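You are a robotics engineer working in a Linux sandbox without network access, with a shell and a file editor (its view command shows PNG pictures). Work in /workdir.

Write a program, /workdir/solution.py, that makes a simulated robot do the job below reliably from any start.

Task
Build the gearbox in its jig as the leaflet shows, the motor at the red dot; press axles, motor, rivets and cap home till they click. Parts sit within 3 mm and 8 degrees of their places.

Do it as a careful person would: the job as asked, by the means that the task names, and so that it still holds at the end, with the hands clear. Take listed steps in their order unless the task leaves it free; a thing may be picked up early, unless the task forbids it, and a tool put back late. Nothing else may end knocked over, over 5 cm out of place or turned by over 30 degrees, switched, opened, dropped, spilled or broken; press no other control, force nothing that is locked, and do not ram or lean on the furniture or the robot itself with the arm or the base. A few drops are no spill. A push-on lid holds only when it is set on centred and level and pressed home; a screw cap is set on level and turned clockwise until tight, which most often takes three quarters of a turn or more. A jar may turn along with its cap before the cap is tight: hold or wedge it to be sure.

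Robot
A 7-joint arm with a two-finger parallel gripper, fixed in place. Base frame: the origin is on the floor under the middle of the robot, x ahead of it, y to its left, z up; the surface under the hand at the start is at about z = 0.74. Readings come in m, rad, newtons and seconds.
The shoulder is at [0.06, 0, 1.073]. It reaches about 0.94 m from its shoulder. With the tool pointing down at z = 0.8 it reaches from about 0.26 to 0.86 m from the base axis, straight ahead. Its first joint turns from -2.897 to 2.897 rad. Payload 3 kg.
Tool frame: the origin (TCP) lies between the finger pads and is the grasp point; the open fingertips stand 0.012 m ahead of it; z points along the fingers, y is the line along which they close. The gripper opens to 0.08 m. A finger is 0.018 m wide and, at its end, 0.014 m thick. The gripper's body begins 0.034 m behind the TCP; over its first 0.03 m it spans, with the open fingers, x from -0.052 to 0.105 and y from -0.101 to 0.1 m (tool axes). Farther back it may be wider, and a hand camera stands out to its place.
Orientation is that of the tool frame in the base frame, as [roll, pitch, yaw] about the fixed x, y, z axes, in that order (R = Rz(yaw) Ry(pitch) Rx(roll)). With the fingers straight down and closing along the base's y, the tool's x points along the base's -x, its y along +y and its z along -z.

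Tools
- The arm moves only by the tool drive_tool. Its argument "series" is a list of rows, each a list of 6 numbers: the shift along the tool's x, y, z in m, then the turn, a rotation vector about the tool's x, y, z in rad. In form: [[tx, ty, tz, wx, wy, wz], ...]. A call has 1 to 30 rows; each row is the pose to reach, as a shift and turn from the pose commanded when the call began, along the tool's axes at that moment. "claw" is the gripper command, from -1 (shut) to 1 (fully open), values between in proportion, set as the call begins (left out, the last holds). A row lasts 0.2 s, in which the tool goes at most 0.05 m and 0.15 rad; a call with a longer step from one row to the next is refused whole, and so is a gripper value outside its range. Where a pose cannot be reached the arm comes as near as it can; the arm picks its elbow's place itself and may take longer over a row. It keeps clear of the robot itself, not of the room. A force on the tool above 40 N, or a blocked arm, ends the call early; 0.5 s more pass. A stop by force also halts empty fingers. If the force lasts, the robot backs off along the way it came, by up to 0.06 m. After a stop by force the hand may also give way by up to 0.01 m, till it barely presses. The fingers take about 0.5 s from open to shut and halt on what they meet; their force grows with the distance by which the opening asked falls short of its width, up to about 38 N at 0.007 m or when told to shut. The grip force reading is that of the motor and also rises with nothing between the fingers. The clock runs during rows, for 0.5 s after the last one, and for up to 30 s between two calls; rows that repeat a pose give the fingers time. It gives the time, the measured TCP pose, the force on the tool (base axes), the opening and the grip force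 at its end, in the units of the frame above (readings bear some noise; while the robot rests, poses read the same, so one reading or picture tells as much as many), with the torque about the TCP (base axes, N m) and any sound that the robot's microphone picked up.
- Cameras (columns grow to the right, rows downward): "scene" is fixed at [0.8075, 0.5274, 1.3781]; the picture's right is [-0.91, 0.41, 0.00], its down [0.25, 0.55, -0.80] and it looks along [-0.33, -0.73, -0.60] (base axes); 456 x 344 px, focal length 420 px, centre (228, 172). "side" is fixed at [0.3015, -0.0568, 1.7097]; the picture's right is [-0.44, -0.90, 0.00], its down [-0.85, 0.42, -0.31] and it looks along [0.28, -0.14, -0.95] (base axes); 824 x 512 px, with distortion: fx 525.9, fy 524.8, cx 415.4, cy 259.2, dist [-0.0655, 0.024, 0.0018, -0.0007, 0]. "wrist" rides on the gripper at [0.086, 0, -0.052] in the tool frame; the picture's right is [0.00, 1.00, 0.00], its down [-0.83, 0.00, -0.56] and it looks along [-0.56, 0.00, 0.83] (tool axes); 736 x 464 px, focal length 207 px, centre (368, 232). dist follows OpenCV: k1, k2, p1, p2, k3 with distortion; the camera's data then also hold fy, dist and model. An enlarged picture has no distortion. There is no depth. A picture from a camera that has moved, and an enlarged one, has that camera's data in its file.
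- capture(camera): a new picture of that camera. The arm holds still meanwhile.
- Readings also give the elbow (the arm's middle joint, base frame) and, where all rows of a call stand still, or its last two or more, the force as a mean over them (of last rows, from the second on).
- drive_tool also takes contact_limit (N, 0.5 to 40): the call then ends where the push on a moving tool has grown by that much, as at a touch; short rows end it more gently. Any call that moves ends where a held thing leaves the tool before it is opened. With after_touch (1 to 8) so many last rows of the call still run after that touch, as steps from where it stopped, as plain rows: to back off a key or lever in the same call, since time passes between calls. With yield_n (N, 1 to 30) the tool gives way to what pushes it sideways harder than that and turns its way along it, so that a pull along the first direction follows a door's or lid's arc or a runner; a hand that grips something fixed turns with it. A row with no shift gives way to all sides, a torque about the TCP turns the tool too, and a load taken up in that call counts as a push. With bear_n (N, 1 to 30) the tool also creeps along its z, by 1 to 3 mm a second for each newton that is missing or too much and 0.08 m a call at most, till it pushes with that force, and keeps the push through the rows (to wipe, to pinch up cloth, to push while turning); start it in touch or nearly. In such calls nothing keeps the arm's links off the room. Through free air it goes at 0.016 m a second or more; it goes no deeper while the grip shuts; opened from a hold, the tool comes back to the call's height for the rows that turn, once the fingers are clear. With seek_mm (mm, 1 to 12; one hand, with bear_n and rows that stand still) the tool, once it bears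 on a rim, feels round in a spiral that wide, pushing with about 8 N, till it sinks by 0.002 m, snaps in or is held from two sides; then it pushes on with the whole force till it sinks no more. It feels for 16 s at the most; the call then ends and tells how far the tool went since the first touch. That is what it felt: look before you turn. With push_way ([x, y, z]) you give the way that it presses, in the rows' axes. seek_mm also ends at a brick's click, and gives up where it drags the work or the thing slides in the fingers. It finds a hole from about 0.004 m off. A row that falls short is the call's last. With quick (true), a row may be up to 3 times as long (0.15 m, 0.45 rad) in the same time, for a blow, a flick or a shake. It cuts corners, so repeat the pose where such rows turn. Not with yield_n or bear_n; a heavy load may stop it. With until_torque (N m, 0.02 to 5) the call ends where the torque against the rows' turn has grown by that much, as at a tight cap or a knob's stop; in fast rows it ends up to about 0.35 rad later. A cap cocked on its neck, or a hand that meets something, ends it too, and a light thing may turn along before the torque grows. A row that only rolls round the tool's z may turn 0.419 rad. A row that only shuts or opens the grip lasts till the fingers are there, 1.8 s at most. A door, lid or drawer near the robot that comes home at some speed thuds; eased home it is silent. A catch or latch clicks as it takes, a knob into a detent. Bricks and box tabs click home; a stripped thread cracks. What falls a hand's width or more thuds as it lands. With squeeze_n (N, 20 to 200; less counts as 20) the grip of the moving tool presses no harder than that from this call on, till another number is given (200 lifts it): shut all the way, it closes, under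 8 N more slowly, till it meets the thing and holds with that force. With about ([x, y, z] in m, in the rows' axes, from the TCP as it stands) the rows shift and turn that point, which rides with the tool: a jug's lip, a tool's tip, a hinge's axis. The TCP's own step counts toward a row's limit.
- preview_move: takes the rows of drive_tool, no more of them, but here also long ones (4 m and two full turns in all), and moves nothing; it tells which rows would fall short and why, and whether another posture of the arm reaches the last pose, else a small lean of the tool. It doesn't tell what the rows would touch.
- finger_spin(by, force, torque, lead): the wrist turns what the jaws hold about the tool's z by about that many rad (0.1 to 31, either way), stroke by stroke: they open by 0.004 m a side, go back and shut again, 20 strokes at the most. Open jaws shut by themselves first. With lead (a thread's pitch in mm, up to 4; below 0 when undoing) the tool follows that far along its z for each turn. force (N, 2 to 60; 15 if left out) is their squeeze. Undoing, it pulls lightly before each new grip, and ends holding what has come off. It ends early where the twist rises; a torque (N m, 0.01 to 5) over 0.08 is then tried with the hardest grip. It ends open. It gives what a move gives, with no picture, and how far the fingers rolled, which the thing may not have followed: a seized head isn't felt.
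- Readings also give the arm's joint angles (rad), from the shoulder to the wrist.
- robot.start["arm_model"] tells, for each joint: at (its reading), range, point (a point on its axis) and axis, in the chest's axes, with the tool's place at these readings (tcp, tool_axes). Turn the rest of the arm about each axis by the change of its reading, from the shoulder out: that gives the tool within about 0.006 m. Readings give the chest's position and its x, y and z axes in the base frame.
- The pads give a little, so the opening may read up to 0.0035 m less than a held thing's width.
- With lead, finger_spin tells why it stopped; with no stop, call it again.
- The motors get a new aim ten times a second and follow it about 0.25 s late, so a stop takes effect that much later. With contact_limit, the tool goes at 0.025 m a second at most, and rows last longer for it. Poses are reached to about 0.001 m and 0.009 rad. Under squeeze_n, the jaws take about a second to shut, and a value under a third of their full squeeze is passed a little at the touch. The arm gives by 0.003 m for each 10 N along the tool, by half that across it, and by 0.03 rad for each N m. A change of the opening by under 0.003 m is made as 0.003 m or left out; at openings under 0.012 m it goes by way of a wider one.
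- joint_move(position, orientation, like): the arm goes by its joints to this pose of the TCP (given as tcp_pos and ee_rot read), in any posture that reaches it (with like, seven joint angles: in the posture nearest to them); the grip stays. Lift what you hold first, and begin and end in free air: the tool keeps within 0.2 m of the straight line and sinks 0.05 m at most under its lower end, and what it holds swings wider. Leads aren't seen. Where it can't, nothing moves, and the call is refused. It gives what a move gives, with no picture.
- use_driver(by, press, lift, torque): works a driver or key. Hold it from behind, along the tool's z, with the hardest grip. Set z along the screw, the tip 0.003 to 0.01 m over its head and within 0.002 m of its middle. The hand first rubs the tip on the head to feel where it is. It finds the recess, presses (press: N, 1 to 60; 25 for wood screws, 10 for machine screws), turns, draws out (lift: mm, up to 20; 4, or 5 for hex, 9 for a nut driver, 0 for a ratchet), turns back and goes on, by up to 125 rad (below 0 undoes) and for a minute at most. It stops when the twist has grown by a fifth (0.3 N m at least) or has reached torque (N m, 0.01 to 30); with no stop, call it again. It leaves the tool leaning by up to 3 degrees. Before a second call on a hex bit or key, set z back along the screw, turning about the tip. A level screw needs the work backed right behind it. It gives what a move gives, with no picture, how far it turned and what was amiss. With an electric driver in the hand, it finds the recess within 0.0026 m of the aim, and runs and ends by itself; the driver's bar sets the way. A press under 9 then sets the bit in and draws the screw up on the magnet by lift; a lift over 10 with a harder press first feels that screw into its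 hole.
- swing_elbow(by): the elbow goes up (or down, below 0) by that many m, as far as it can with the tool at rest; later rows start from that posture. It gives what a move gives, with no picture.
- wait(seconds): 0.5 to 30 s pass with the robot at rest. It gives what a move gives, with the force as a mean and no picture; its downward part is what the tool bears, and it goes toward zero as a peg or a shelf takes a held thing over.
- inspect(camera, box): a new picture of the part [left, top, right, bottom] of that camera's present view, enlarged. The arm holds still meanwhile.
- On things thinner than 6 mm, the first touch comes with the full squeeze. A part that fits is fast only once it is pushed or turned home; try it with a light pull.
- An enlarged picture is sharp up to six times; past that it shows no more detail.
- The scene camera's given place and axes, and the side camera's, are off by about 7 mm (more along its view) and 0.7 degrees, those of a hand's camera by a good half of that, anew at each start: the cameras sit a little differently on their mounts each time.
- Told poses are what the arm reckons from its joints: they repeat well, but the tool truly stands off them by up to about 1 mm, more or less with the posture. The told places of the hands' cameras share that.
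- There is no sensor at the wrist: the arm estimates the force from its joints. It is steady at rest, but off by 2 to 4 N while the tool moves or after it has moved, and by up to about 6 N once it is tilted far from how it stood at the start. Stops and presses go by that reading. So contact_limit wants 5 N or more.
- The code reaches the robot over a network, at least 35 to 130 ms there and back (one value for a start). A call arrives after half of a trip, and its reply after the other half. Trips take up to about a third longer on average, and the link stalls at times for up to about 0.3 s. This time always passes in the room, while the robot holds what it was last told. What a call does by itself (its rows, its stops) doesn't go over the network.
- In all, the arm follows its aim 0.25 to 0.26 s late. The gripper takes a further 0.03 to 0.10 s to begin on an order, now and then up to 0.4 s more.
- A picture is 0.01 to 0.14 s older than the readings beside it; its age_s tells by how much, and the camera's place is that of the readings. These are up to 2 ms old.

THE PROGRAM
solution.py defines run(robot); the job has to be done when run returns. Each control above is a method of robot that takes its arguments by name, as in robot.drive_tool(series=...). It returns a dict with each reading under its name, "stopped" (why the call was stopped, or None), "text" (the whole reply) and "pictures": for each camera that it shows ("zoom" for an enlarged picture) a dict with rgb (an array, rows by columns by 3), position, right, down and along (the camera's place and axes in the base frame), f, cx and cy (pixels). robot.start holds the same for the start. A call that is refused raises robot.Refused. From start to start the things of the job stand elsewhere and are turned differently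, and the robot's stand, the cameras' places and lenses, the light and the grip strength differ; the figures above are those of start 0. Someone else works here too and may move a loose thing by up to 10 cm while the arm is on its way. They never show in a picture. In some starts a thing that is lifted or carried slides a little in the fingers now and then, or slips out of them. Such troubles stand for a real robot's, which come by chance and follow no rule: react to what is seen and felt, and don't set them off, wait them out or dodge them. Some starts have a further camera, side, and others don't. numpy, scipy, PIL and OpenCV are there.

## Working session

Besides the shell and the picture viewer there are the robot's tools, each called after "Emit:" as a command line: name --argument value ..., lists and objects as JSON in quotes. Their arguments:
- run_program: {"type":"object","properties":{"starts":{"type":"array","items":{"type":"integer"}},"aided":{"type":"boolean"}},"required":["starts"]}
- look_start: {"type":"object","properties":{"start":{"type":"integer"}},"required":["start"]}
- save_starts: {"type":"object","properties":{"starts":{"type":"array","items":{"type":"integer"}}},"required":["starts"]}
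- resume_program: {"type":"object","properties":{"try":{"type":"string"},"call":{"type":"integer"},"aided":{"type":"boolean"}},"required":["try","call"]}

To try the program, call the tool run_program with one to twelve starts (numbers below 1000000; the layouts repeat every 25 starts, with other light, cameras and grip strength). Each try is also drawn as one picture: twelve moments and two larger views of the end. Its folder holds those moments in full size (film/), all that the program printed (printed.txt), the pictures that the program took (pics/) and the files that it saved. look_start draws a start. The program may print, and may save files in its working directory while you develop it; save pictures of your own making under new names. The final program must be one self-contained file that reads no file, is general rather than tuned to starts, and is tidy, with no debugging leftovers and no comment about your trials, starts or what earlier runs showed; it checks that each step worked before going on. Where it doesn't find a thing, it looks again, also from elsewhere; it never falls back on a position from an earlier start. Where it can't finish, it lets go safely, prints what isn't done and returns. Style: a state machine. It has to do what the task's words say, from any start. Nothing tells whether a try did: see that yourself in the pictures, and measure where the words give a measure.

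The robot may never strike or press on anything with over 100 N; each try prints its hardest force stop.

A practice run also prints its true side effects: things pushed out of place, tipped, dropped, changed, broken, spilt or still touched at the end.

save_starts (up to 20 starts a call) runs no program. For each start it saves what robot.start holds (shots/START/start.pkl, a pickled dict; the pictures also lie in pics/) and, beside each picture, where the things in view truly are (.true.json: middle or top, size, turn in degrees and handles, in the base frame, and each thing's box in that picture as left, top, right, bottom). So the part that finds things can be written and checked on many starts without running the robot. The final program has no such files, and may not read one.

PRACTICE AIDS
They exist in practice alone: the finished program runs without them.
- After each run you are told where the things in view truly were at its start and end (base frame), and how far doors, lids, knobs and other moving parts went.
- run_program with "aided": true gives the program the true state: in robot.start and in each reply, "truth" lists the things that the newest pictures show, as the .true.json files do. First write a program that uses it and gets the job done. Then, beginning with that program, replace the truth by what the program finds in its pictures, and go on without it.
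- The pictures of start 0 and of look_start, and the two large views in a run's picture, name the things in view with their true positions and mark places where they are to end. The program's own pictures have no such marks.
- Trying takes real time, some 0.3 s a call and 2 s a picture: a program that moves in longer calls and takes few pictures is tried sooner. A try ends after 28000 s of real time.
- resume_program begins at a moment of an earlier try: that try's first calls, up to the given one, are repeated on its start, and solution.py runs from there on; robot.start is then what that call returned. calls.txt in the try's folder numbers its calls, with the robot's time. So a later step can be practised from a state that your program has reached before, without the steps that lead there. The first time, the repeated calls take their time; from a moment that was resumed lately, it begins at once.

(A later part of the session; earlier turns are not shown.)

```bash
cd /workdir && cat src/d_view.py src/e_arm.py
```

```text
# ---------------------------------------------------------------- pictures and model fitting

# The usual ln(red / green), ln(blue / green) and brightness of each colour, then how widely each varies.
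COLOURS = (
    ("mat", -0.83, -0.10, 65, 0.22, 0.13, 0.55),
    ("mat", -0.42, -0.10, 75, 0.13, 0.08, 0.40),
    ("beige", 0.11, -0.26, 130, 0.07, 0.08, 0.42),
    ("beige", 0.15, -0.32, 55, 0.08, 0.09, 0.35),
    ("pale", 0.02, -0.08, 160, 0.07, 0.07, 0.40),
    ("dark", 0.0, -0.03, 38, 0.15, 0.11, 0.42),
    ("sky", -0.27, 0.11, 144, 0.08, 0.07, 0.35),
    ("orange", 0.73, -1.15, 170, 0.17, 0.35, 0.50),
    ("red", 1.15, -0.10, 150, 0.35, 0.17, 0.50),
    ("yellow", 0.18, -1.35, 165, 0.09, 0.35, 0.45),
    ("brass", 0.25, -0.75, 140, 0.08, 0.20, 0.50),
    ("blue", -0.55, 0.59, 130, 0.20, 0.18, 0.50),
    ("green", -0.88, -0.68, 95, 0.25, 0.16, 0.45))
BOARD_RGB = (160, 144, 113)


def chroma(rgb):
    """Logarithms of red and of blue over green, and the brightness."""
    logs = np.log(rgb.astype(np.float32) + 4)
    return logs[..., 0] - logs[..., 1], logs[..., 2] - logs[..., 1], rgb.max(-1)


def fill_hull(image, pixels, value=1):
    outline = cv2.convexHull(np.round(np.clip(pixels, -1e4, 1e4) * 16).astype(np.int32))
    cv2.fillConvexPoly(image, outline, value, shift=4)


def disc(radius):
    return cv2.getStructuringElement(cv2.MORPH_ELLIPSE, (2 * round(radius) + 1,) * 2)


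class View:
    """One picture with the camera that took it."""

    def __init__(self, picture):
        self.rgb = picture["rgb"]
        self.size = self.rgb.shape[1::-1]
        self.f = picture["f"]
        self.centre = np.array([picture["cx"], picture["cy"]]) - 0.5
        axes = np.column_stack([picture["right"], picture["down"], picture["along"]])
        self.told = pose(picture["position"], Rotation.from_matrix(axes).as_matrix())
        self.pose = self.told
        self.hand = []
        self.gains = np.ones(3, np.float32)
        self.aside = False

    @cached_property
    def light(self):
        return cv2.GaussianBlur((self.rgb.astype(np.float32) / 255) ** 2.2, (0, 0), 0.7)

    @cached_property
    def labels(self):
        red, blue, bright = chroma(cv2.GaussianBlur(self.rgb.astype(np.float32), (0, 0), 0.9) * self.gains)
        level = np.log(bright + 1)
        return np.argmin([((red - r) / dr) ** 2 + ((blue - b) / db) ** 2 + ((level - math.log(v)) / dv) ** 2
                          + 2 * math.log(dr * db * dv) for _, r, b, v, dr, db, dv in COLOURS], 0).astype(np.uint8)

    def mask(self, *colours):
        return np.array([row[0] in colours for row in COLOURS], np.float32)[self.labels]

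    def covered(self, blocks, grow=1):
        """Which pixels some convex blocks cover."""
        image = np.zeros(self.size[::-1], np.uint8)
        for block in blocks:
            if ((block - self.eye) @ self.pose[:3, 2]).min() > 5 * MM:
                fill_hull(image, self.project(block))
        return cv2.dilate(image, disc(grow)) > 0

    @property
    def eye(self):
        return self.pose[:3, 3]

    def pixels(self, in_camera):
        return self.f * in_camera[..., :2] / np.maximum(in_camera[..., 2:], 1e-4) + self.centre

    def project(self, points):
        return self.pixels(apply(inv(self.pose), points))

    def rays(self, pixels):
        flat = (np.asarray(pixels, float) - self.centre) / self.f
        return np.concatenate([flat, np.ones_like(flat[..., :1])], -1) @ self.pose[:3, :3].T

    def on_level(self, pixels, z):
        rays = self.rays(pixels)
        return self.eye + rays * ((z - self.eye[2]) / np.minimum(rays[..., 2:], -1e-3))

    def holds(self, pixels, margin=2):
        return ((pixels > margin) & (pixels < np.array(self.size) - 1 - margin)).all(-1)


def sample(image, pixels):
    pixels = np.ascontiguousarray(pixels, np.float32)
    return cv2.remap(image, pixels[..., 0], pixels[..., 1], cv2.INTER_LINEAR, borderMode=cv2.BORDER_REPLICATE)


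def seen_edges(view, shape, T, others=(), camera=None, hand=True):
    """The edge points of a shape at T that a view shows, with their pixels and their normals there."""
    camera = view.pose if camera is None else camera
    eye = apply(inv(T), camera[:3, 3])
    points, tangents = shape.edges(eye)
    to_camera = inv(camera) @ T
    pixels = view.pixels(apply(to_camera, points))
    keep = view.holds(pixels, 4) & ~shape.hides(points, eye)
    for other, place in itertools.chain(view.hand if hand else (), others):
        relative = inv(place) @ T
        keep[keep] = ~other.hides(apply(relative, points[keep]), apply(relative, eye), 0.2 * MM)
    points, pixels = points[keep], pixels[keep]
    along = view.pixels(apply(to_camera, points + 1e-4 * tangents[keep])) - pixels
    length = np.linalg.norm(along, axis=1)
    keep = length > 0.25 * 1e-4 * view.f / np.linalg.norm(eye - points, axis=1)
    return points[keep], pixels[keep], (along / length[:, None])[keep][:, ::-1] * (1, -1)


def edge_peaks(view, pixels, normals, reach, count=4):
    """The strongest edges along each normal: their offsets in pixels, and their strengths from 0 to 1."""
    step = max(0.5, reach / 24)
    offsets = np.arange(-math.ceil(reach / step) - 2, math.ceil(reach / step) + 3) * step
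    line = pixels[:, None] + offsets[None, :, None] * normals[:, None]
    across = (normals[:, ::-1] * (1, -1))[:, None]
    colour = sum(sample(view.light, line + side * across) for side in (-2, -1, 0, 1, 2)) / 5
    colour = cv2.GaussianBlur(colour, (5, 1), 0.9)
    change = np.linalg.norm(colour[:, 2:] - colour[:, :-2], axis=2) / min(step, 1.0)
    level = colour[:, 1:-1].mean(2) + 1e-4
    relative = change / (2.2 * (level + 0.08 * level ** 0.55))
    left, middle, right = change[:, :-2], change[:, 1:-1], change[:, 2:]
    height = np.where((middle >= left) & (middle > right), relative[:, 1:-1], 0)
    best = np.argsort(-height, axis=1)[:, :count]
    left, middle, right, height = (np.take_along_axis(a, best, 1) for a in (left, middle, right, height))
    shift = 0.5 * (left - right) / np.minimum(left - 2 * middle + right, -1e-6)
    floor = 0.035 + 1.5 * np.percentile(relative, 25)
    strength = height ** 3 / (height ** 3 + floor ** 3) * (0.7 + 0.3 * height / (height.max(1, keepdims=True) + 1e-6))
    return offsets[best + 2] + np.clip(shift, -1, 1) * step, strength


def fit_edges(scene, start, spread, widths):
    """Fits parameters so that model edges meet picture edges.

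    scene(x) lists (view, shape, pose, others, camera pose); start and spread are the prior; widths are
    the search widths in mm, round by round. Returns the parameters and the share of edges that were met.
    """
    x = np.array(start, float)
    spread = np.asarray(spread, float)
    met = 0.0
    for width in widths:
        items = scene(x)
        probes = [scene(x + 1e-5 * e) for e in np.eye(len(x))]
        groups = []
        for k, (view, shape, T, others, camera) in enumerate(items):
            points, pixels, normals = seen_edges(view, shape, T, others, camera)
            if len(points) < 4:
                continue
            scale = view.f * MM / np.median(apply(inv(camera) @ T, points)[:, 2])
            sigma = max(width * scale, 1.0)
            slopes = [((view.pixels(apply(inv(p[k][4]) @ p[k][2], points)) - pixels) * normals).sum(1) / 1e-5
                      for p in probes]
            groups.append((np.column_stack(slopes), *edge_peaks(view, pixels, normals, 2.5 * sigma),
                           np.full(len(points), sigma)))
        if not groups:
            return x, 0.0
        J, peaks, strength, sigma = (np.concatenate(g) for g in zip(*groups))
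        step = np.zeros(len(x))
        for _ in range(4):
            miss = peaks - (J @ step)[:, None]
            likely = strength * np.exp(-0.5 * (miss / sigma[:, None]) ** 2)
            weights = likely / (likely.sum(1, keepdims=True) + 0.25)
            total = weights.sum(1) / sigma ** 2
            A = J.T @ (J * total[:, None]) + np.diag(spread ** -2.0)
            b = J.T @ ((weights * peaks).sum(1) / sigma ** 2) + (start - x) / spread ** 2
            step = np.linalg.solve(A, b)
        x = x + step
        met = float(likely.max(1).mean())
    return x, met


def fit_pose(views, kind, T, spread, widths, others=()):
    """Fits a thing's pose; spread is the prior in mm and degrees along and about the base's axes."""
    spread = np.r_[np.array(spread[:3]) * MM, np.array(spread[3:]) * DEG]
    middle = pose(EZ * kind.height / 2 * MM)

    def placed(x):
        return nudged(T @ middle, x) @ inv(middle)

    x, met = fit_edges(lambda x: [(v, kind.shape, placed(x), others, v.pose) for v in views], np.zeros(6), spread, widths)
    return placed(x), met
# ---------------------------------------------------------------- the arm

DOWN = np.diag([-1.0, 1.0, -1.0])


def turn_matrices(axis, angles):
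    K = np.cross(np.eye(3), axis)
    return np.eye(3) + np.sin(angles)[:, None, None] * K + (1 - np.cos(angles))[:, None, None] * (K @ K)


def tool_axes(yaw, lean=(0.0, 0.0, 0.0)):
    """The fingers point down, with the camera on the side of -x turned by yaw; then the tool turns by lean."""
    return rot(lean) @ rot(EZ * yaw) @ DOWN


def yaw_and_lean(R):
    across = np.cross(-EZ, R[:3, 2])
    lean = unit(across) * angle_between(-EZ, R[:3, 2])
    return heading(rot(-lean) @ R[:3, :3] @ DOWN), lean


class Kinematics:
    """The arm's joints, from the model that the robot gives of itself."""

    def __init__(self, start):
        model = start["arm_model"]
        chest = pose(start["chest position"], np.array(start["chest axes"]).T)
        self.rest = np.array(model["at"])
        self.limits = np.array(model["range"])
        self.points = apply(chest, model["point"])
        self.axes = unit(np.array(model["axis"]) @ chest[:3, :3].T)
        self.tool = chest @ pose(model["tcp"], Rotation.from_matrix(np.array(model["tool_axes"]).T).as_matrix())
        self.shoulder = self.points[0]

    def forward(self, q):
        """The tool's axes and place, and each joint's point and axis, for rows of joint angles."""
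        R, p = np.tile(np.eye(3), (len(q), 1, 1)), np.zeros((len(q), 3))
        points, axes = [], []
        for point, axis, angles in zip(self.points, self.axes, (q - self.rest).T):
            points.append(R @ point + p)
            axes.append(R @ axis)
            R = R @ turn_matrices(axis, angles)
            p = points[-1] - R @ point
        return R @ self.tool[:3, :3], R @ self.tool[:3, 3] + p, np.stack(points, 1), np.stack(axes, 1)

    def bearing(self, p):
        return np.arctan2(p[..., 1] - self.shoulder[1], p[..., 0] - self.shoulder[0])

    def solve(self, goals):
        """Joint angles with the elbow up, their least distance from a limit, and the joints' points."""
        goals = np.asarray(goals)
        bearing = self.bearing(goals[:, :3, 3] - 0.2 * goals[:, :3, 2])
        q = np.tile([0.0, 0.5, 0.0, 1.7, 0.0, 0.95, 0.0], (len(goals), 1))
        q[:, 0] = bearing
        q[:, 6] = bearing - np.arctan2(-goals[:, 1, 0] - goals[:, 0, 1], goals[:, 1, 1] - goals[:, 0, 0])
        free = [0, 1, 3, 4, 5, 6]
        for _ in range(16):
            R, p, points, axes = self.forward(q)
            miss = np.hstack([goals[:, :3, 3] - p,
                              0.3 * Rotation.from_matrix(goals[:, :3, :3] @ R.transpose(0, 2, 1)).as_rotvec()])
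            J = np.concatenate([np.cross(axes, p[:, None] - points), 0.3 * axes], 2)[:, free]
            step = np.linalg.solve(J @ J.transpose(0, 2, 1) + 1e-4 * np.eye(6), J @ miss[..., None])[..., 0]
            q[:, free] += step / np.maximum(1, np.abs(step).max(1, keepdims=True) / 0.4)
            q[:, 3] = np.maximum(q[:, 3], 0.5)
        middle = self.limits.mean(1)
        q = middle + wrap(q - middle)
        room = np.minimum(q - self.limits[:, 0], self.limits[:, 1] - q).min(1)
        room = np.minimum(room, q[:, 3] - 0.55)
        return q, np.where(np.linalg.norm(miss, axis=1) < 1e-3, room, -1.0), points


class Arm:
    """Moves the tool through poses in the base frame and keeps track of the pose that it aims at."""

    def __init__(self, robot):
        self.robot = robot
        self.joints = Kinematics(robot.start)
        self.reading = robot.start
        self.aim = self.pose
        self.doubt = 1.0
        self.sounds = []

    @property
    def pose(self):
        return pose(self.reading["tcp_pos"], Rotation.from_euler("xyz", self.reading["ee_rot"]).as_matrix())

    @property
    def gap(self):
        return self.reading["finger_gap"]

    def drive(self, poses, gap=None, **options):
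        """One call through the poses; tells why it was stopped, if it was."""
        steps = [inv(self.aim) @ T for T in poses]
        if gap is not None:
            options["claw"] = float(np.clip(gap / 0.04 - 1, -1, 1))
        self.reading = self.robot.drive_tool(series=[[*S[:3, 3], *rotvec(S)] for S in steps], **options)
        if self.reading.get("heard"):
            self.sounds.append(self.reading["heard"])
        stopped, now = self.reading["stopped"], self.pose
        pressed = "bear_n" in options or "contact_limit" in options
        if not stopped and not pressed and self.off(poses[-1]) > 1:
            stopped = "fell short"
        if stopped or "bear_n" in options:
            self.aim, self.doubt = now, 2.0
        elif pressed:
            self.aim = poses[-1]
        else:
            share = self.doubt / (self.doubt + 1)
            error = np.r_[now[:3, 3] - poses[-1][:3, 3], rotvec(now @ inv(poses[-1]))]
            self.aim, self.doubt = nudged(poses[-1], share * error), share + 0.03
        return stopped

    def off(self, T):
        """How far the tool stands from a pose, as a share of what is usual at most."""
        now = self.pose
        return max(distance(now[:3, 3], T[:3, 3]) / (3 * MM), np.linalg.norm(rotvec(now @ inv(T))) / (1.5 * DEG))

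    def follow(self, poses, **options):
        poses = list(poses)
        while poses:
            turned = np.cumsum([np.linalg.norm(rotvec(inv(a) @ b)) for a, b in zip([self.aim] + poses, poses)])
            count = min(30, int((turned < 2.8).sum()))
            stopped = self.drive(poses[:count], **options)
            if stopped:
                return stopped
            poses = poses[count:]
        return None

    def path(self, goals, speed=0.04):
        """Evenly timed poses from the present aim through the goals, setting off and arriving gently."""
        stations = [self.aim, *goals]
        q = self.joints.solve(stations)[0]
        q[0] = self.reading["joint angles"]
        knots = []
        for T, angles in zip(stations, q):
            yaw, lean = yaw_and_lean(T)
            unwound = angles[0] + angles[2] - angles[6]
            offset = T[:3, 3] - self.joints.shoulder
            knots.append([math.hypot(*offset[:2]), self.joints.bearing(T[:3, 3]), offset[2],
                          unwound + wrap(yaw - unwound), *lean[:2]])
        knots = np.array(knots)
        change = np.diff(knots, axis=0)
        shift = np.linalg.norm(change[:, :3] * np.column_stack([np.ones(len(change)), knots[1:, 0], np.ones(len(change))]), axis=1)
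        turn = np.abs(change[:, 3]) + np.linalg.norm(change[:, 4:], axis=1)
        rows = np.maximum(np.maximum(shift / speed, turn / 0.135), 1e-3)
        times = np.r_[0, np.cumsum(rows)]
        count = math.ceil(times[-1])
        even = np.linspace(0, times[-1], count + 1)
        eased = np.convolve(np.r_[0, even, times[-1], times[-1]], [0.25, 0.5, 0.25], "valid")
        poses = []
        for t in eased:
            reach, bearing, height, yaw, *lean = (np.interp(t, times, column) for column in knots.T)
            poses.append(pose(self.joints.shoulder + reach * direction(bearing) + height * EZ, tool_axes(yaw, (*lean, 0))))
        return poses

    def move(self, *goals, speed=0.04, rest=0, **options):
        poses = self.path(goals, speed)
        return self.follow(poses + poses[-1:] * rest, **options)

    def creep(self, goal, limit=8.0, step=1.0 * MM):
        """Goes straight to a pose in short rows; stops at a touch."""
        origin = self.aim
        change = np.r_[goal[:3, 3] - origin[:3, 3], rotvec(goal @ inv(origin))]
        count = max(1, math.ceil(np.linalg.norm(change[:3]) / step))
        return self.follow([nudged(origin, change * (i + 1) / count) for i in range(count)], contact_limit=limit)

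    def grip(self, gap, **options):
        return self.drive([self.aim], gap=gap, **options)
```

```bash
cd /workdir && cat src/f_plan.py src/g_eyes.py
```

```text
# ---------------------------------------------------------------- room for the hand

def skin(sections, spacing):
    """Points over a body whose sections across z are rectangles (z, x0, x1, y0, y1); the first one is its face."""
    sections = np.array(sections, float)
    points = []
    for i, (a, b) in enumerate(zip(sections, sections[1:])):
        for t in np.linspace(0, 1, math.ceil(abs(b[0] - a[0]) / (1.5 * spacing)) + 1)[min(i, 1):]:
            z, x0, x1, y0, y1 = a + t * (b - a)
            xs, ys = (np.linspace(lo, hi, math.ceil(abs(hi - lo) / spacing) + 1) for lo, hi in ((x0, x1), (y0, y1)))
            points += [(x, y, z) for x in xs for y in ys
                       if z == sections[0, 0] or x in (xs[0], xs[-1]) or y in (ys[0], ys[-1])]
    return np.array(points) * MM


def finger_points(shut, opened):
    """The space that both fingers sweep between two openings (mm)."""
    inner, outer = shut / 2, opened / 2
    one = np.vstack([skin([(12, -9, 9, inner, outer + 14), (-2, -9, 9, inner, outer + 18)], 3.5),
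                     skin([(-8, -10, 10, inner, outer + 21), (-20, -10.5, 10.5, inner, outer + 26)], 6)])
    return np.vstack([one, one * (1, -1, 1)])


BODY = np.vstack([
    skin([(-36, -20, 20, -98, 98), (-50, -22, 22, -102, 102)], 11),
    skin([(-70, -26, 26, -104, 104), (-126, -33, 33, -104, 104)], 26),
    skin([(-45, -52, -20, -19, 19), (-85, -52, -20, -19, 19)], 11),
    skin([(-49, 86, 93, -14, 14), (-59, 72, 105, -14, 14), (-72, 70, 111, -14, 14), (-90, 50, 100, -14, 14)], 11),
    *(circle(14) * 58 * MM - EZ * depth * MM for depth in range(120, 300, 35))])
WRIST_BALL = 75 * MM * np.vstack([circle(8), circle(6) * 0.7 - 0.7 * EZ, -EZ])


class Relief:
    """The height of everything round a place, widened by each of some margins."""

    def __init__(self, heights, origin, cell, margins):
        self.origin, self.cell = origin, cell
        self.maps = [cv2.dilate(heights, disc(margin * MM / cell)) for margin in margins]

    def room(self, points):
        """For each margin, by how much the rows of points stay above everything."""
        cells = ((points[..., :2] - self.origin) / self.cell + 0.5).astype(np.int32).clip(0, len(self.maps[0]) - 1)
        index = cells[..., 1] * len(self.maps[0]) + cells[..., 0]
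        return [(points[..., 2] - heights.ravel()[index]).min(-1) for heights in self.maps]


def carried(tools, points):
    return points.astype(np.float32) @ tools[:, :3, :3].transpose(0, 2, 1).astype(np.float32) + \
        tools[:, None, :3, 3].astype(np.float32)


class Site:
    """Rates poses of the tool near one place: how well the arm reaches them and how much room the hand has."""

    def __init__(self, joints, near, far):
        self.joints, self.near, self.far = joints, near, far

    def reach(self, tools):
        keys = np.round(np.hstack([tools[:, :3, 3] / (8 * MM), tools[:, :3, 1:3].reshape(-1, 6) * 40]))
        _, first, back = np.unique(keys, axis=0, return_index=True, return_inverse=True)
        q, room, points = self.joints.solve(tools[first])
        balls = np.concatenate([(points[:, 5] + t * (points[:, 3] - points[:, 5]))[:, None] + WRIST_BALL
                                for t in (0.0, 0.25, 0.5)], 1)
        cost = (np.maximum(0.35 - room, 0) / 0.25) ** 2 + (np.maximum(np.abs(q[:, 4]) - 1.7, 0) / 0.5) ** 2
        return np.where((room > 0.06) & (self.far.room(balls)[0] > 0), cost, np.inf)[back.ravel()]

    def body(self, tools):
        tight, wide = self.far.room(carried(tools, BODY))
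        return np.where(tight > 2.4 * MM, 0.4 * (wide < 2.4 * MM) + np.maximum(1 - tight / (8 * MM), 0) * 0.4, np.inf)

    def fingers(self, tools, points):
        rooms = np.array(self.near.room(carried(tools, points))) < 0.6 * MM
        return np.where(rooms[0], np.inf, 0.8 * rooms[1] + 0.3 * rooms[2])

    def aloft(self, tools, points):
        return np.where(self.far.room(carried(tools, points))[1] > 10 * MM, 0.0, np.inf)

    def rate(self, tools, points, aloft=False):
        shape = tools.shape[:-2]
        tools = tools.reshape(-1, 4, 4)
        tilt = np.arccos(np.clip(-tools[:, 2, 2], -1, 1))
        bearing = self.joints.bearing(tools[:, :3, 3])
        turned = 1 + tools[:, 0, 0] * np.cos(bearing) + tools[:, 1, 0] * np.sin(bearing)
        cost = np.where(tilt < 60 * DEG, 0.6 * (tilt / (30 * DEG)) ** 2 + 0.12 * turned, np.inf)
        for test in (self.reach, self.body, lambda rows: (self.aloft if aloft else self.fingers)(rows, points)):
            left = np.isfinite(cost)
            if left.any():
                cost[left] += test(tools[left])
        return cost.reshape(shape)


# ---------------------------------------------------------------- grasps

OPENING = 6.0
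LEANS = np.array([0, 4, 8, 12, 16, 20, 25, 30, 34, 38, 42, 45, 48, 50, 52]) * DEG
PAD_CORNERS = np.array([(x, 0, z) for x in (-9, 9) for z in (12, -6)]) * MM


@dataclass
class Grasp:
    cost: float
    tool: np.ndarray        # where the tool takes the part
    part: np.ndarray        # the part's pose at that moment
    width: float
    rough: bool = False         # good only to move the part to a free spot
    goal: object = None
    spot: np.ndarray = None     # the part's pose when it is let go


def tilt_of(T):
    return angle_between(T[:3, 2], EZ)


def spins(centre, count):
    """Turns about the upright line through a point."""
    return np.array([pose(centre) @ flat_pose(0, 0, 0, a) @ pose(-centre) for a in np.arange(count) * 2 * math.pi / count])


def settled(kind, T):
    """A round part's pose with its y level, and stood plumb where it nearly is."""
    if not kind.round:
        return T
    middle, axis = at(T, z=kind.height / 2), T[:3, 2]
    if abs(axis[2]) > math.cos(5 * DEG):
        axis = EZ * np.sign(axis[2])
    return pose(middle - axis * kind.height / 2 * MM, frame_along(axis, -EZ))


def closings(kind, T):
    """The ways to close on a part: direction, width, the points that the pads may meet, their weight, a cost."""
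    zs = np.arange(kind.band[0] + 0.25, kind.band[1], 0.5)
    line = np.outer(zs, EZ) * MM
    share = 0.5 / min(9.0, kind.band[1] - kind.band[0])
    plumb = abs(T[2, 2]) > math.cos(5 * DEG)
    if kind.length:
        strip = np.vstack([line + EX * x * MM for x in np.arange(-kind.length / 2, kind.length / 2, 2)])
        ways = [(T[:3, 1], kind.width, strip, share / 8, 0.0)]
    elif kind is MOTOR and plumb:
        ways = [(T[:3, :3] @ direction(a * DEG), 20, line, share, c) for a, c in ((90, 0.0), (65, 0.4), (115, 0.4))]
        ways.append((T[:3, 0], 14.5, line, share, 0.2))
    elif kind is MOTOR:
        across = unit(np.cross(EZ, T[:3, 2]))
        ways = [(across, 20, line, share, 0.0) if abs(across @ T[:3, 1]) > 0.75 else (T[:3, 0], 14.5, line, share, 0.3)]
    else:
        ways = [(T[:3, 1], kind.width, line, share, 0.0)]
    if abs(T[2, 2]) < 0.35 and not kind.length and not kind.shelf:
        face = np.vstack([circle(12) * r * MM for r in (0.6, 1.4)]) + EZ * kind.height / 2 * MM
        ways.append((T[:3, 2], kind.height, face, 1 / 24, 1.5))
    if kind.round and plumb:
        return ways
    return [(side * way[0], *way[1:]) for way in ways for side in SIDES]


def holds(kind, T, closing, patch, weight):
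    """Poses of the tool that close along one direction on a part, and the cost of each for its grip."""
    patch = apply(T, patch)
    middle = patch.mean(0)
    base = frame_along(np.cross(np.cross(closing, -EZ), closing), np.cross(closing, -EZ))
    ahead, down = base[:, 0], base[:, 2]
    lowest = (apply(T, kind.shape.corners) @ down).max()
    if kind.shelf and T[2, 2] > 0.99:
        lowest = at(T, z=kind.shelf) @ down
    span = np.abs((patch - middle) @ ahead).max() / MM
    shifts = np.arange(-60, 61, 10.0) if kind.length else np.arange(-24, 24.1, 1.5)
    shifts = shifts[np.abs(shifts) < span + (0 if kind.length else 7)]
    rises = np.r_[-4, -2, 0.8, 1.6, 2.6, 4, 5.5, 7, 8.5, np.arange(10, 28, 2)]
    tools = []
    for lean in np.r_[-LEANS[:0:-1], LEANS]:
        R = base @ rot(EY * lean)
        corners = PAD_CORNERS @ R.T
        centre = R @ np.array([-5.5 * np.sin(2 * lean), 0, 7]) * MM
        for shift, rise in itertools.product(shifts, rises):
            depth = lowest - rise * MM - (corners @ down).max() - middle @ down
            tools.append(pose(middle + ahead * (shift * MM - centre @ ahead) + down * depth, R))
    tools = np.array(tools)
    seen = np.einsum("hpi,hij->hpj", patch - tools[:, None, :3, 3], tools[:, :3, :3]) / MM
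    inside = np.minimum(np.minimum(9 - np.abs(seen[..., 0]), 12 - seen[..., 2]), seen[..., 2] + 6)
    cover = np.clip(inside / 2, 0, 1) * weight
    share = cover.sum(1)
    contact = (cover[..., None] * seen).sum(1) / np.maximum(share, 1e-9)[:, None]
    cost = 3 * (1 - np.minimum(share, 1)) ** 2 + 0.3 * (contact[:, 0] / 6) ** 2 + 0.2 * ((contact[:, 2] - 6) / 6) ** 2
    body = np.einsum("hpi,hij->hpj", apply(T, kind.shape.corners) - tools[:, None, :3, 3], tools[:, :3, :3]) / MM
    good = (share > 0.25) & (body[..., 2].min(1) > -31)
    if kind.length:
        cost += (((tools[:, :3, 3] - middle) @ ahead) / (40 * MM)) ** 2
    if kind.shelf:
        good &= ((carried(tools, PAD_CORNERS) - T[:3, 3]) @ T[:3, 2]).min(1) > (kind.shelf + 0.6) * MM
    return tools[good], cost[good]


def ways_to_take(kind, T, site):
    """For each way of closing, the holds that have room, cheapest first."""
    T = settled(kind, T)
    turns = spins(T[:3, 3], 24 if kind.round and abs(T[2, 2]) > 0.9999 else 1)
    for closing, width, patch, weight, extra in closings(kind, T):
        tools, cost = holds(kind, T, closing, patch, weight)
        if len(tools):
            rated = site.rate(turns @ tools[:, None], finger_points(width, width + OPENING))
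            cost = cost + extra + rated.min(1) + (closing[2] / 0.2) ** 2
            best = rated.argmin(1)
            order = [i for i in np.argsort(cost) if np.isfinite(cost[i])]
            yield [Grasp(cost[i], turns[best[i]] @ tools[i], turns[best[i]] @ T, width) for i in order]


def rough_ways(kind, T, site):
    """Holds that leave the part's pose in the hand in doubt: the case by a post, a small part askew."""
    if kind is CASE:
        for place in POSTS:
            for grasps in ways_to_take(POST, T @ pose(np.r_[place, 0] * MM), site):
                yield [Grasp(g.cost, g.tool, T, g.width, True) for g in grasps]
    elif not kind.length and tilt_of(T) > 5 * DEG:
        corners = apply(T, kind.shape.corners)
        for angle in np.arange(0, 360, 20) * DEG:
            closing = direction(angle)
            across = corners @ closing
            centre = at(T, z=kind.height / 2)
            centre += closing * ((across.max() + across.min()) / 2 - centre @ closing)
            patch = apply(inv(T), centre + np.array(list(itertools.product((-1, 1), repeat=3))) * MM)
            tools, cost = holds(kind, T, closing, patch, 1 / 8)
            width = np.ptp(across) / MM
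            if len(tools):
                cost = cost + site.rate(tools, finger_points(width, width + OPENING))
                yield [Grasp(cost[i], tools[i], T, width, True) for i in np.argsort(cost) if np.isfinite(cost[i])]


def cheapest_move(ways, goal, site, best=None):
    """The grasp, and the pose among a goal's, that together cost least, or else the best so far."""
    for grasps in ways:
        for first in range(0, len(grasps), 40):
            batch = grasps[first:first + 40]
            if best and batch[0].cost + goal.costs.min() >= best.cost:
                break
            width = batch[0].width
            in_part = np.array([inv(g.part) @ g.tool for g in batch])
            cost = site.rate(goal.poses @ in_part[:, None], finger_points(width, width + OPENING - 2)) + goal.costs
            cost += np.array([g.cost for g in batch])[:, None]
            i, j = np.unravel_index(cost.argmin(), cost.shape)
            if cost[i, j] < (best.cost if best else np.inf):
                best = replace(batch[i], cost=cost[i, j], goal=goal, spot=goal.poses[j])
    return best


# ---------------------------------------------------------------- the hand's camera

def finger_poses(tool, gap):
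    return [tool @ pose((0, side * gap / 2, 0), np.column_stack([side * EY, EZ, side * EX])) for side in SIDES]


def finger_edges(gap):
    """The edges of the fingertips that show best, in the tool's frame."""
    shape = Shape(0.5)
    for side, ends in itertools.product(SIDES, (
            ((8, 1.5, 10.3), (8, 12.5, 10.3)), ((8.75, 9.35, -5), (8.75, 9.35, 8)), ((8.75, 14.2, -5), (8.75, 14.15, 7)),
            ((8.75, 2, -5.5), (8.75, 8, -5.5)), ((-8.75, 1.5, -5.5), (-8.75, 7.5, -5.5)), ((7, 8.1, -5.5), (-7, 8.1, -5.5)))):
        shape.line(*((x, side * (y + gap / 2 / MM), z) for x, y, z in ends))
    return shape


class Eyes:
    """Takes pictures with the wrist camera and knows how that camera truly sits on the hand."""

    def __init__(self, robot, arm):
        self.robot, self.arm = robot, arm
        self.lens = View(robot.start["pictures"]["wrist"])
        self.mount = inv(arm.pose) @ self.lens.told
        self.fix = np.eye(4)
        self.gains = np.ones(3, np.float32)
        self.adopt(self.lens)

    def camera(self, tool):
        return tool @ self.mount @ self.fix

    def adopt(self, view):
        view.tool = view.told @ inv(self.mount)
        view.gap = self.arm.gap
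        view.hand = [(FINGER, T) for T in finger_poses(view.tool, view.gap)] + [(PALM, view.tool)]
        return self.correct(view)

    def correct(self, view):
        view.pose = view.told @ self.fix
        view.gains = self.gains
        return view

    def look(self, points, margin=0.0):
        """An enlarged picture that shows the points with a margin (m) round them."""
        local = apply(inv(self.camera(self.arm.pose)), np.atleast_2d(points))
        pixels, size = self.lens.pixels(local) + 0.5, np.array(self.lens.size)
        span = np.ptp(pixels, axis=0) + 2 * margin * self.lens.f / np.median(local[:, 2])
        span = size * np.clip((span / size).max(), 1 / 6, 1)
        corner = np.clip((pixels.min(0) + pixels.max(0) - span) / 2, 0, size - span)
        reply = self.robot.inspect(camera="wrist", box=[*map(float, corner), *map(float, corner + span)])
        return self.adopt(View(reply["pictures"]["zoom"]))

    def look_down(self):
        """The part of the picture that is free of the hand."""
        width, height = self.lens.size
        box = np.array([0.206 * width, 0.037 * height, 0.794 * width, 0.625 * height])
        return self.adopt(View(self.robot.inspect(camera="wrist", box=box.tolist())["pictures"]["zoom"]))

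    def look_at_fingers(self):
        view = self.look(np.vstack([apply(T, FINGER.blocks[0]) for T in finger_poses(self.arm.pose, self.arm.gap)]), 0.012)
        view.hand = []
        return view

    def fit_place(self, views):
        """Finds the camera's place on the hand from the fingers in a narrow and a wide opening."""
        shapes = [finger_edges(view.gap) for view in views]

        def scene(x, count=len(views)):
            return [(v, s, v.tool, (), v.told @ pose(x, self.fix[:3, :3])) for v, s in zip(views[:count], shapes)]

        best = (self.fix[:3, 3], 0.0)
        for shift in sorted(itertools.product(range(-12, 13, 3), range(-12, 13, 3), (0, -8, 8)), key=np.linalg.norm):
            fit = fit_edges(lambda x: scene(x, 1), self.fix[:3, 3] + np.array(shift) * MM, [5 * MM] * 3, (2, 1.2, 0.7, 0.4))
            best = max(best, fit, key=lambda found: found[1])
            if best[1] > 0.8:
                break
        self.fix[:3, 3], met = fit_edges(scene, best[0], [5 * MM] * 3, (1.5, 1, 0.6, 0.4, 0.25, 0.15))
        return met

    def fit_turn(self, views, things, widths):
        """Finds the camera's turn on the hand from things that lie flat, and corrects their poses."""
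        def poses(x):
            return [nudged(thing.pose, np.r_[step[:3], 0, 0, step[3]]) for thing, step in zip(things, x[3:].reshape(-1, 4))]

        def scene(x):
            fix = nudged(self.fix, np.r_[0, 0, 0, x[:3]])
            return [(v, thing.kind.shape, T, (), v.told @ fix) for thing, T in zip(things, poses(x)) for v in views]

        spread = np.r_[[0.5 * DEG] * 3, [8 * MM, 8 * MM, 4 * MM, 3 * DEG] * len(things)]
        x, met = fit_edges(scene, np.zeros(len(spread)), spread, widths)
        self.fix = nudged(self.fix, np.r_[0, 0, 0, x[:3]])
        for thing, T in zip(things, poses(x)):
            thing.pose = T
        for view in views:
            self.correct(view)
        return met

    def balance(self, views, board):
        """Sets the colour gains from the board's known colour."""
        points = grid(board.pose, (-140, 140), (-40, 30), 4, 6)
        seen = np.vstack([sample(v.rgb, v.project(points))[v.holds(v.project(points))] for v in views])
        self.gains[:] = BOARD_RGB / np.median(seen, axis=0)
```

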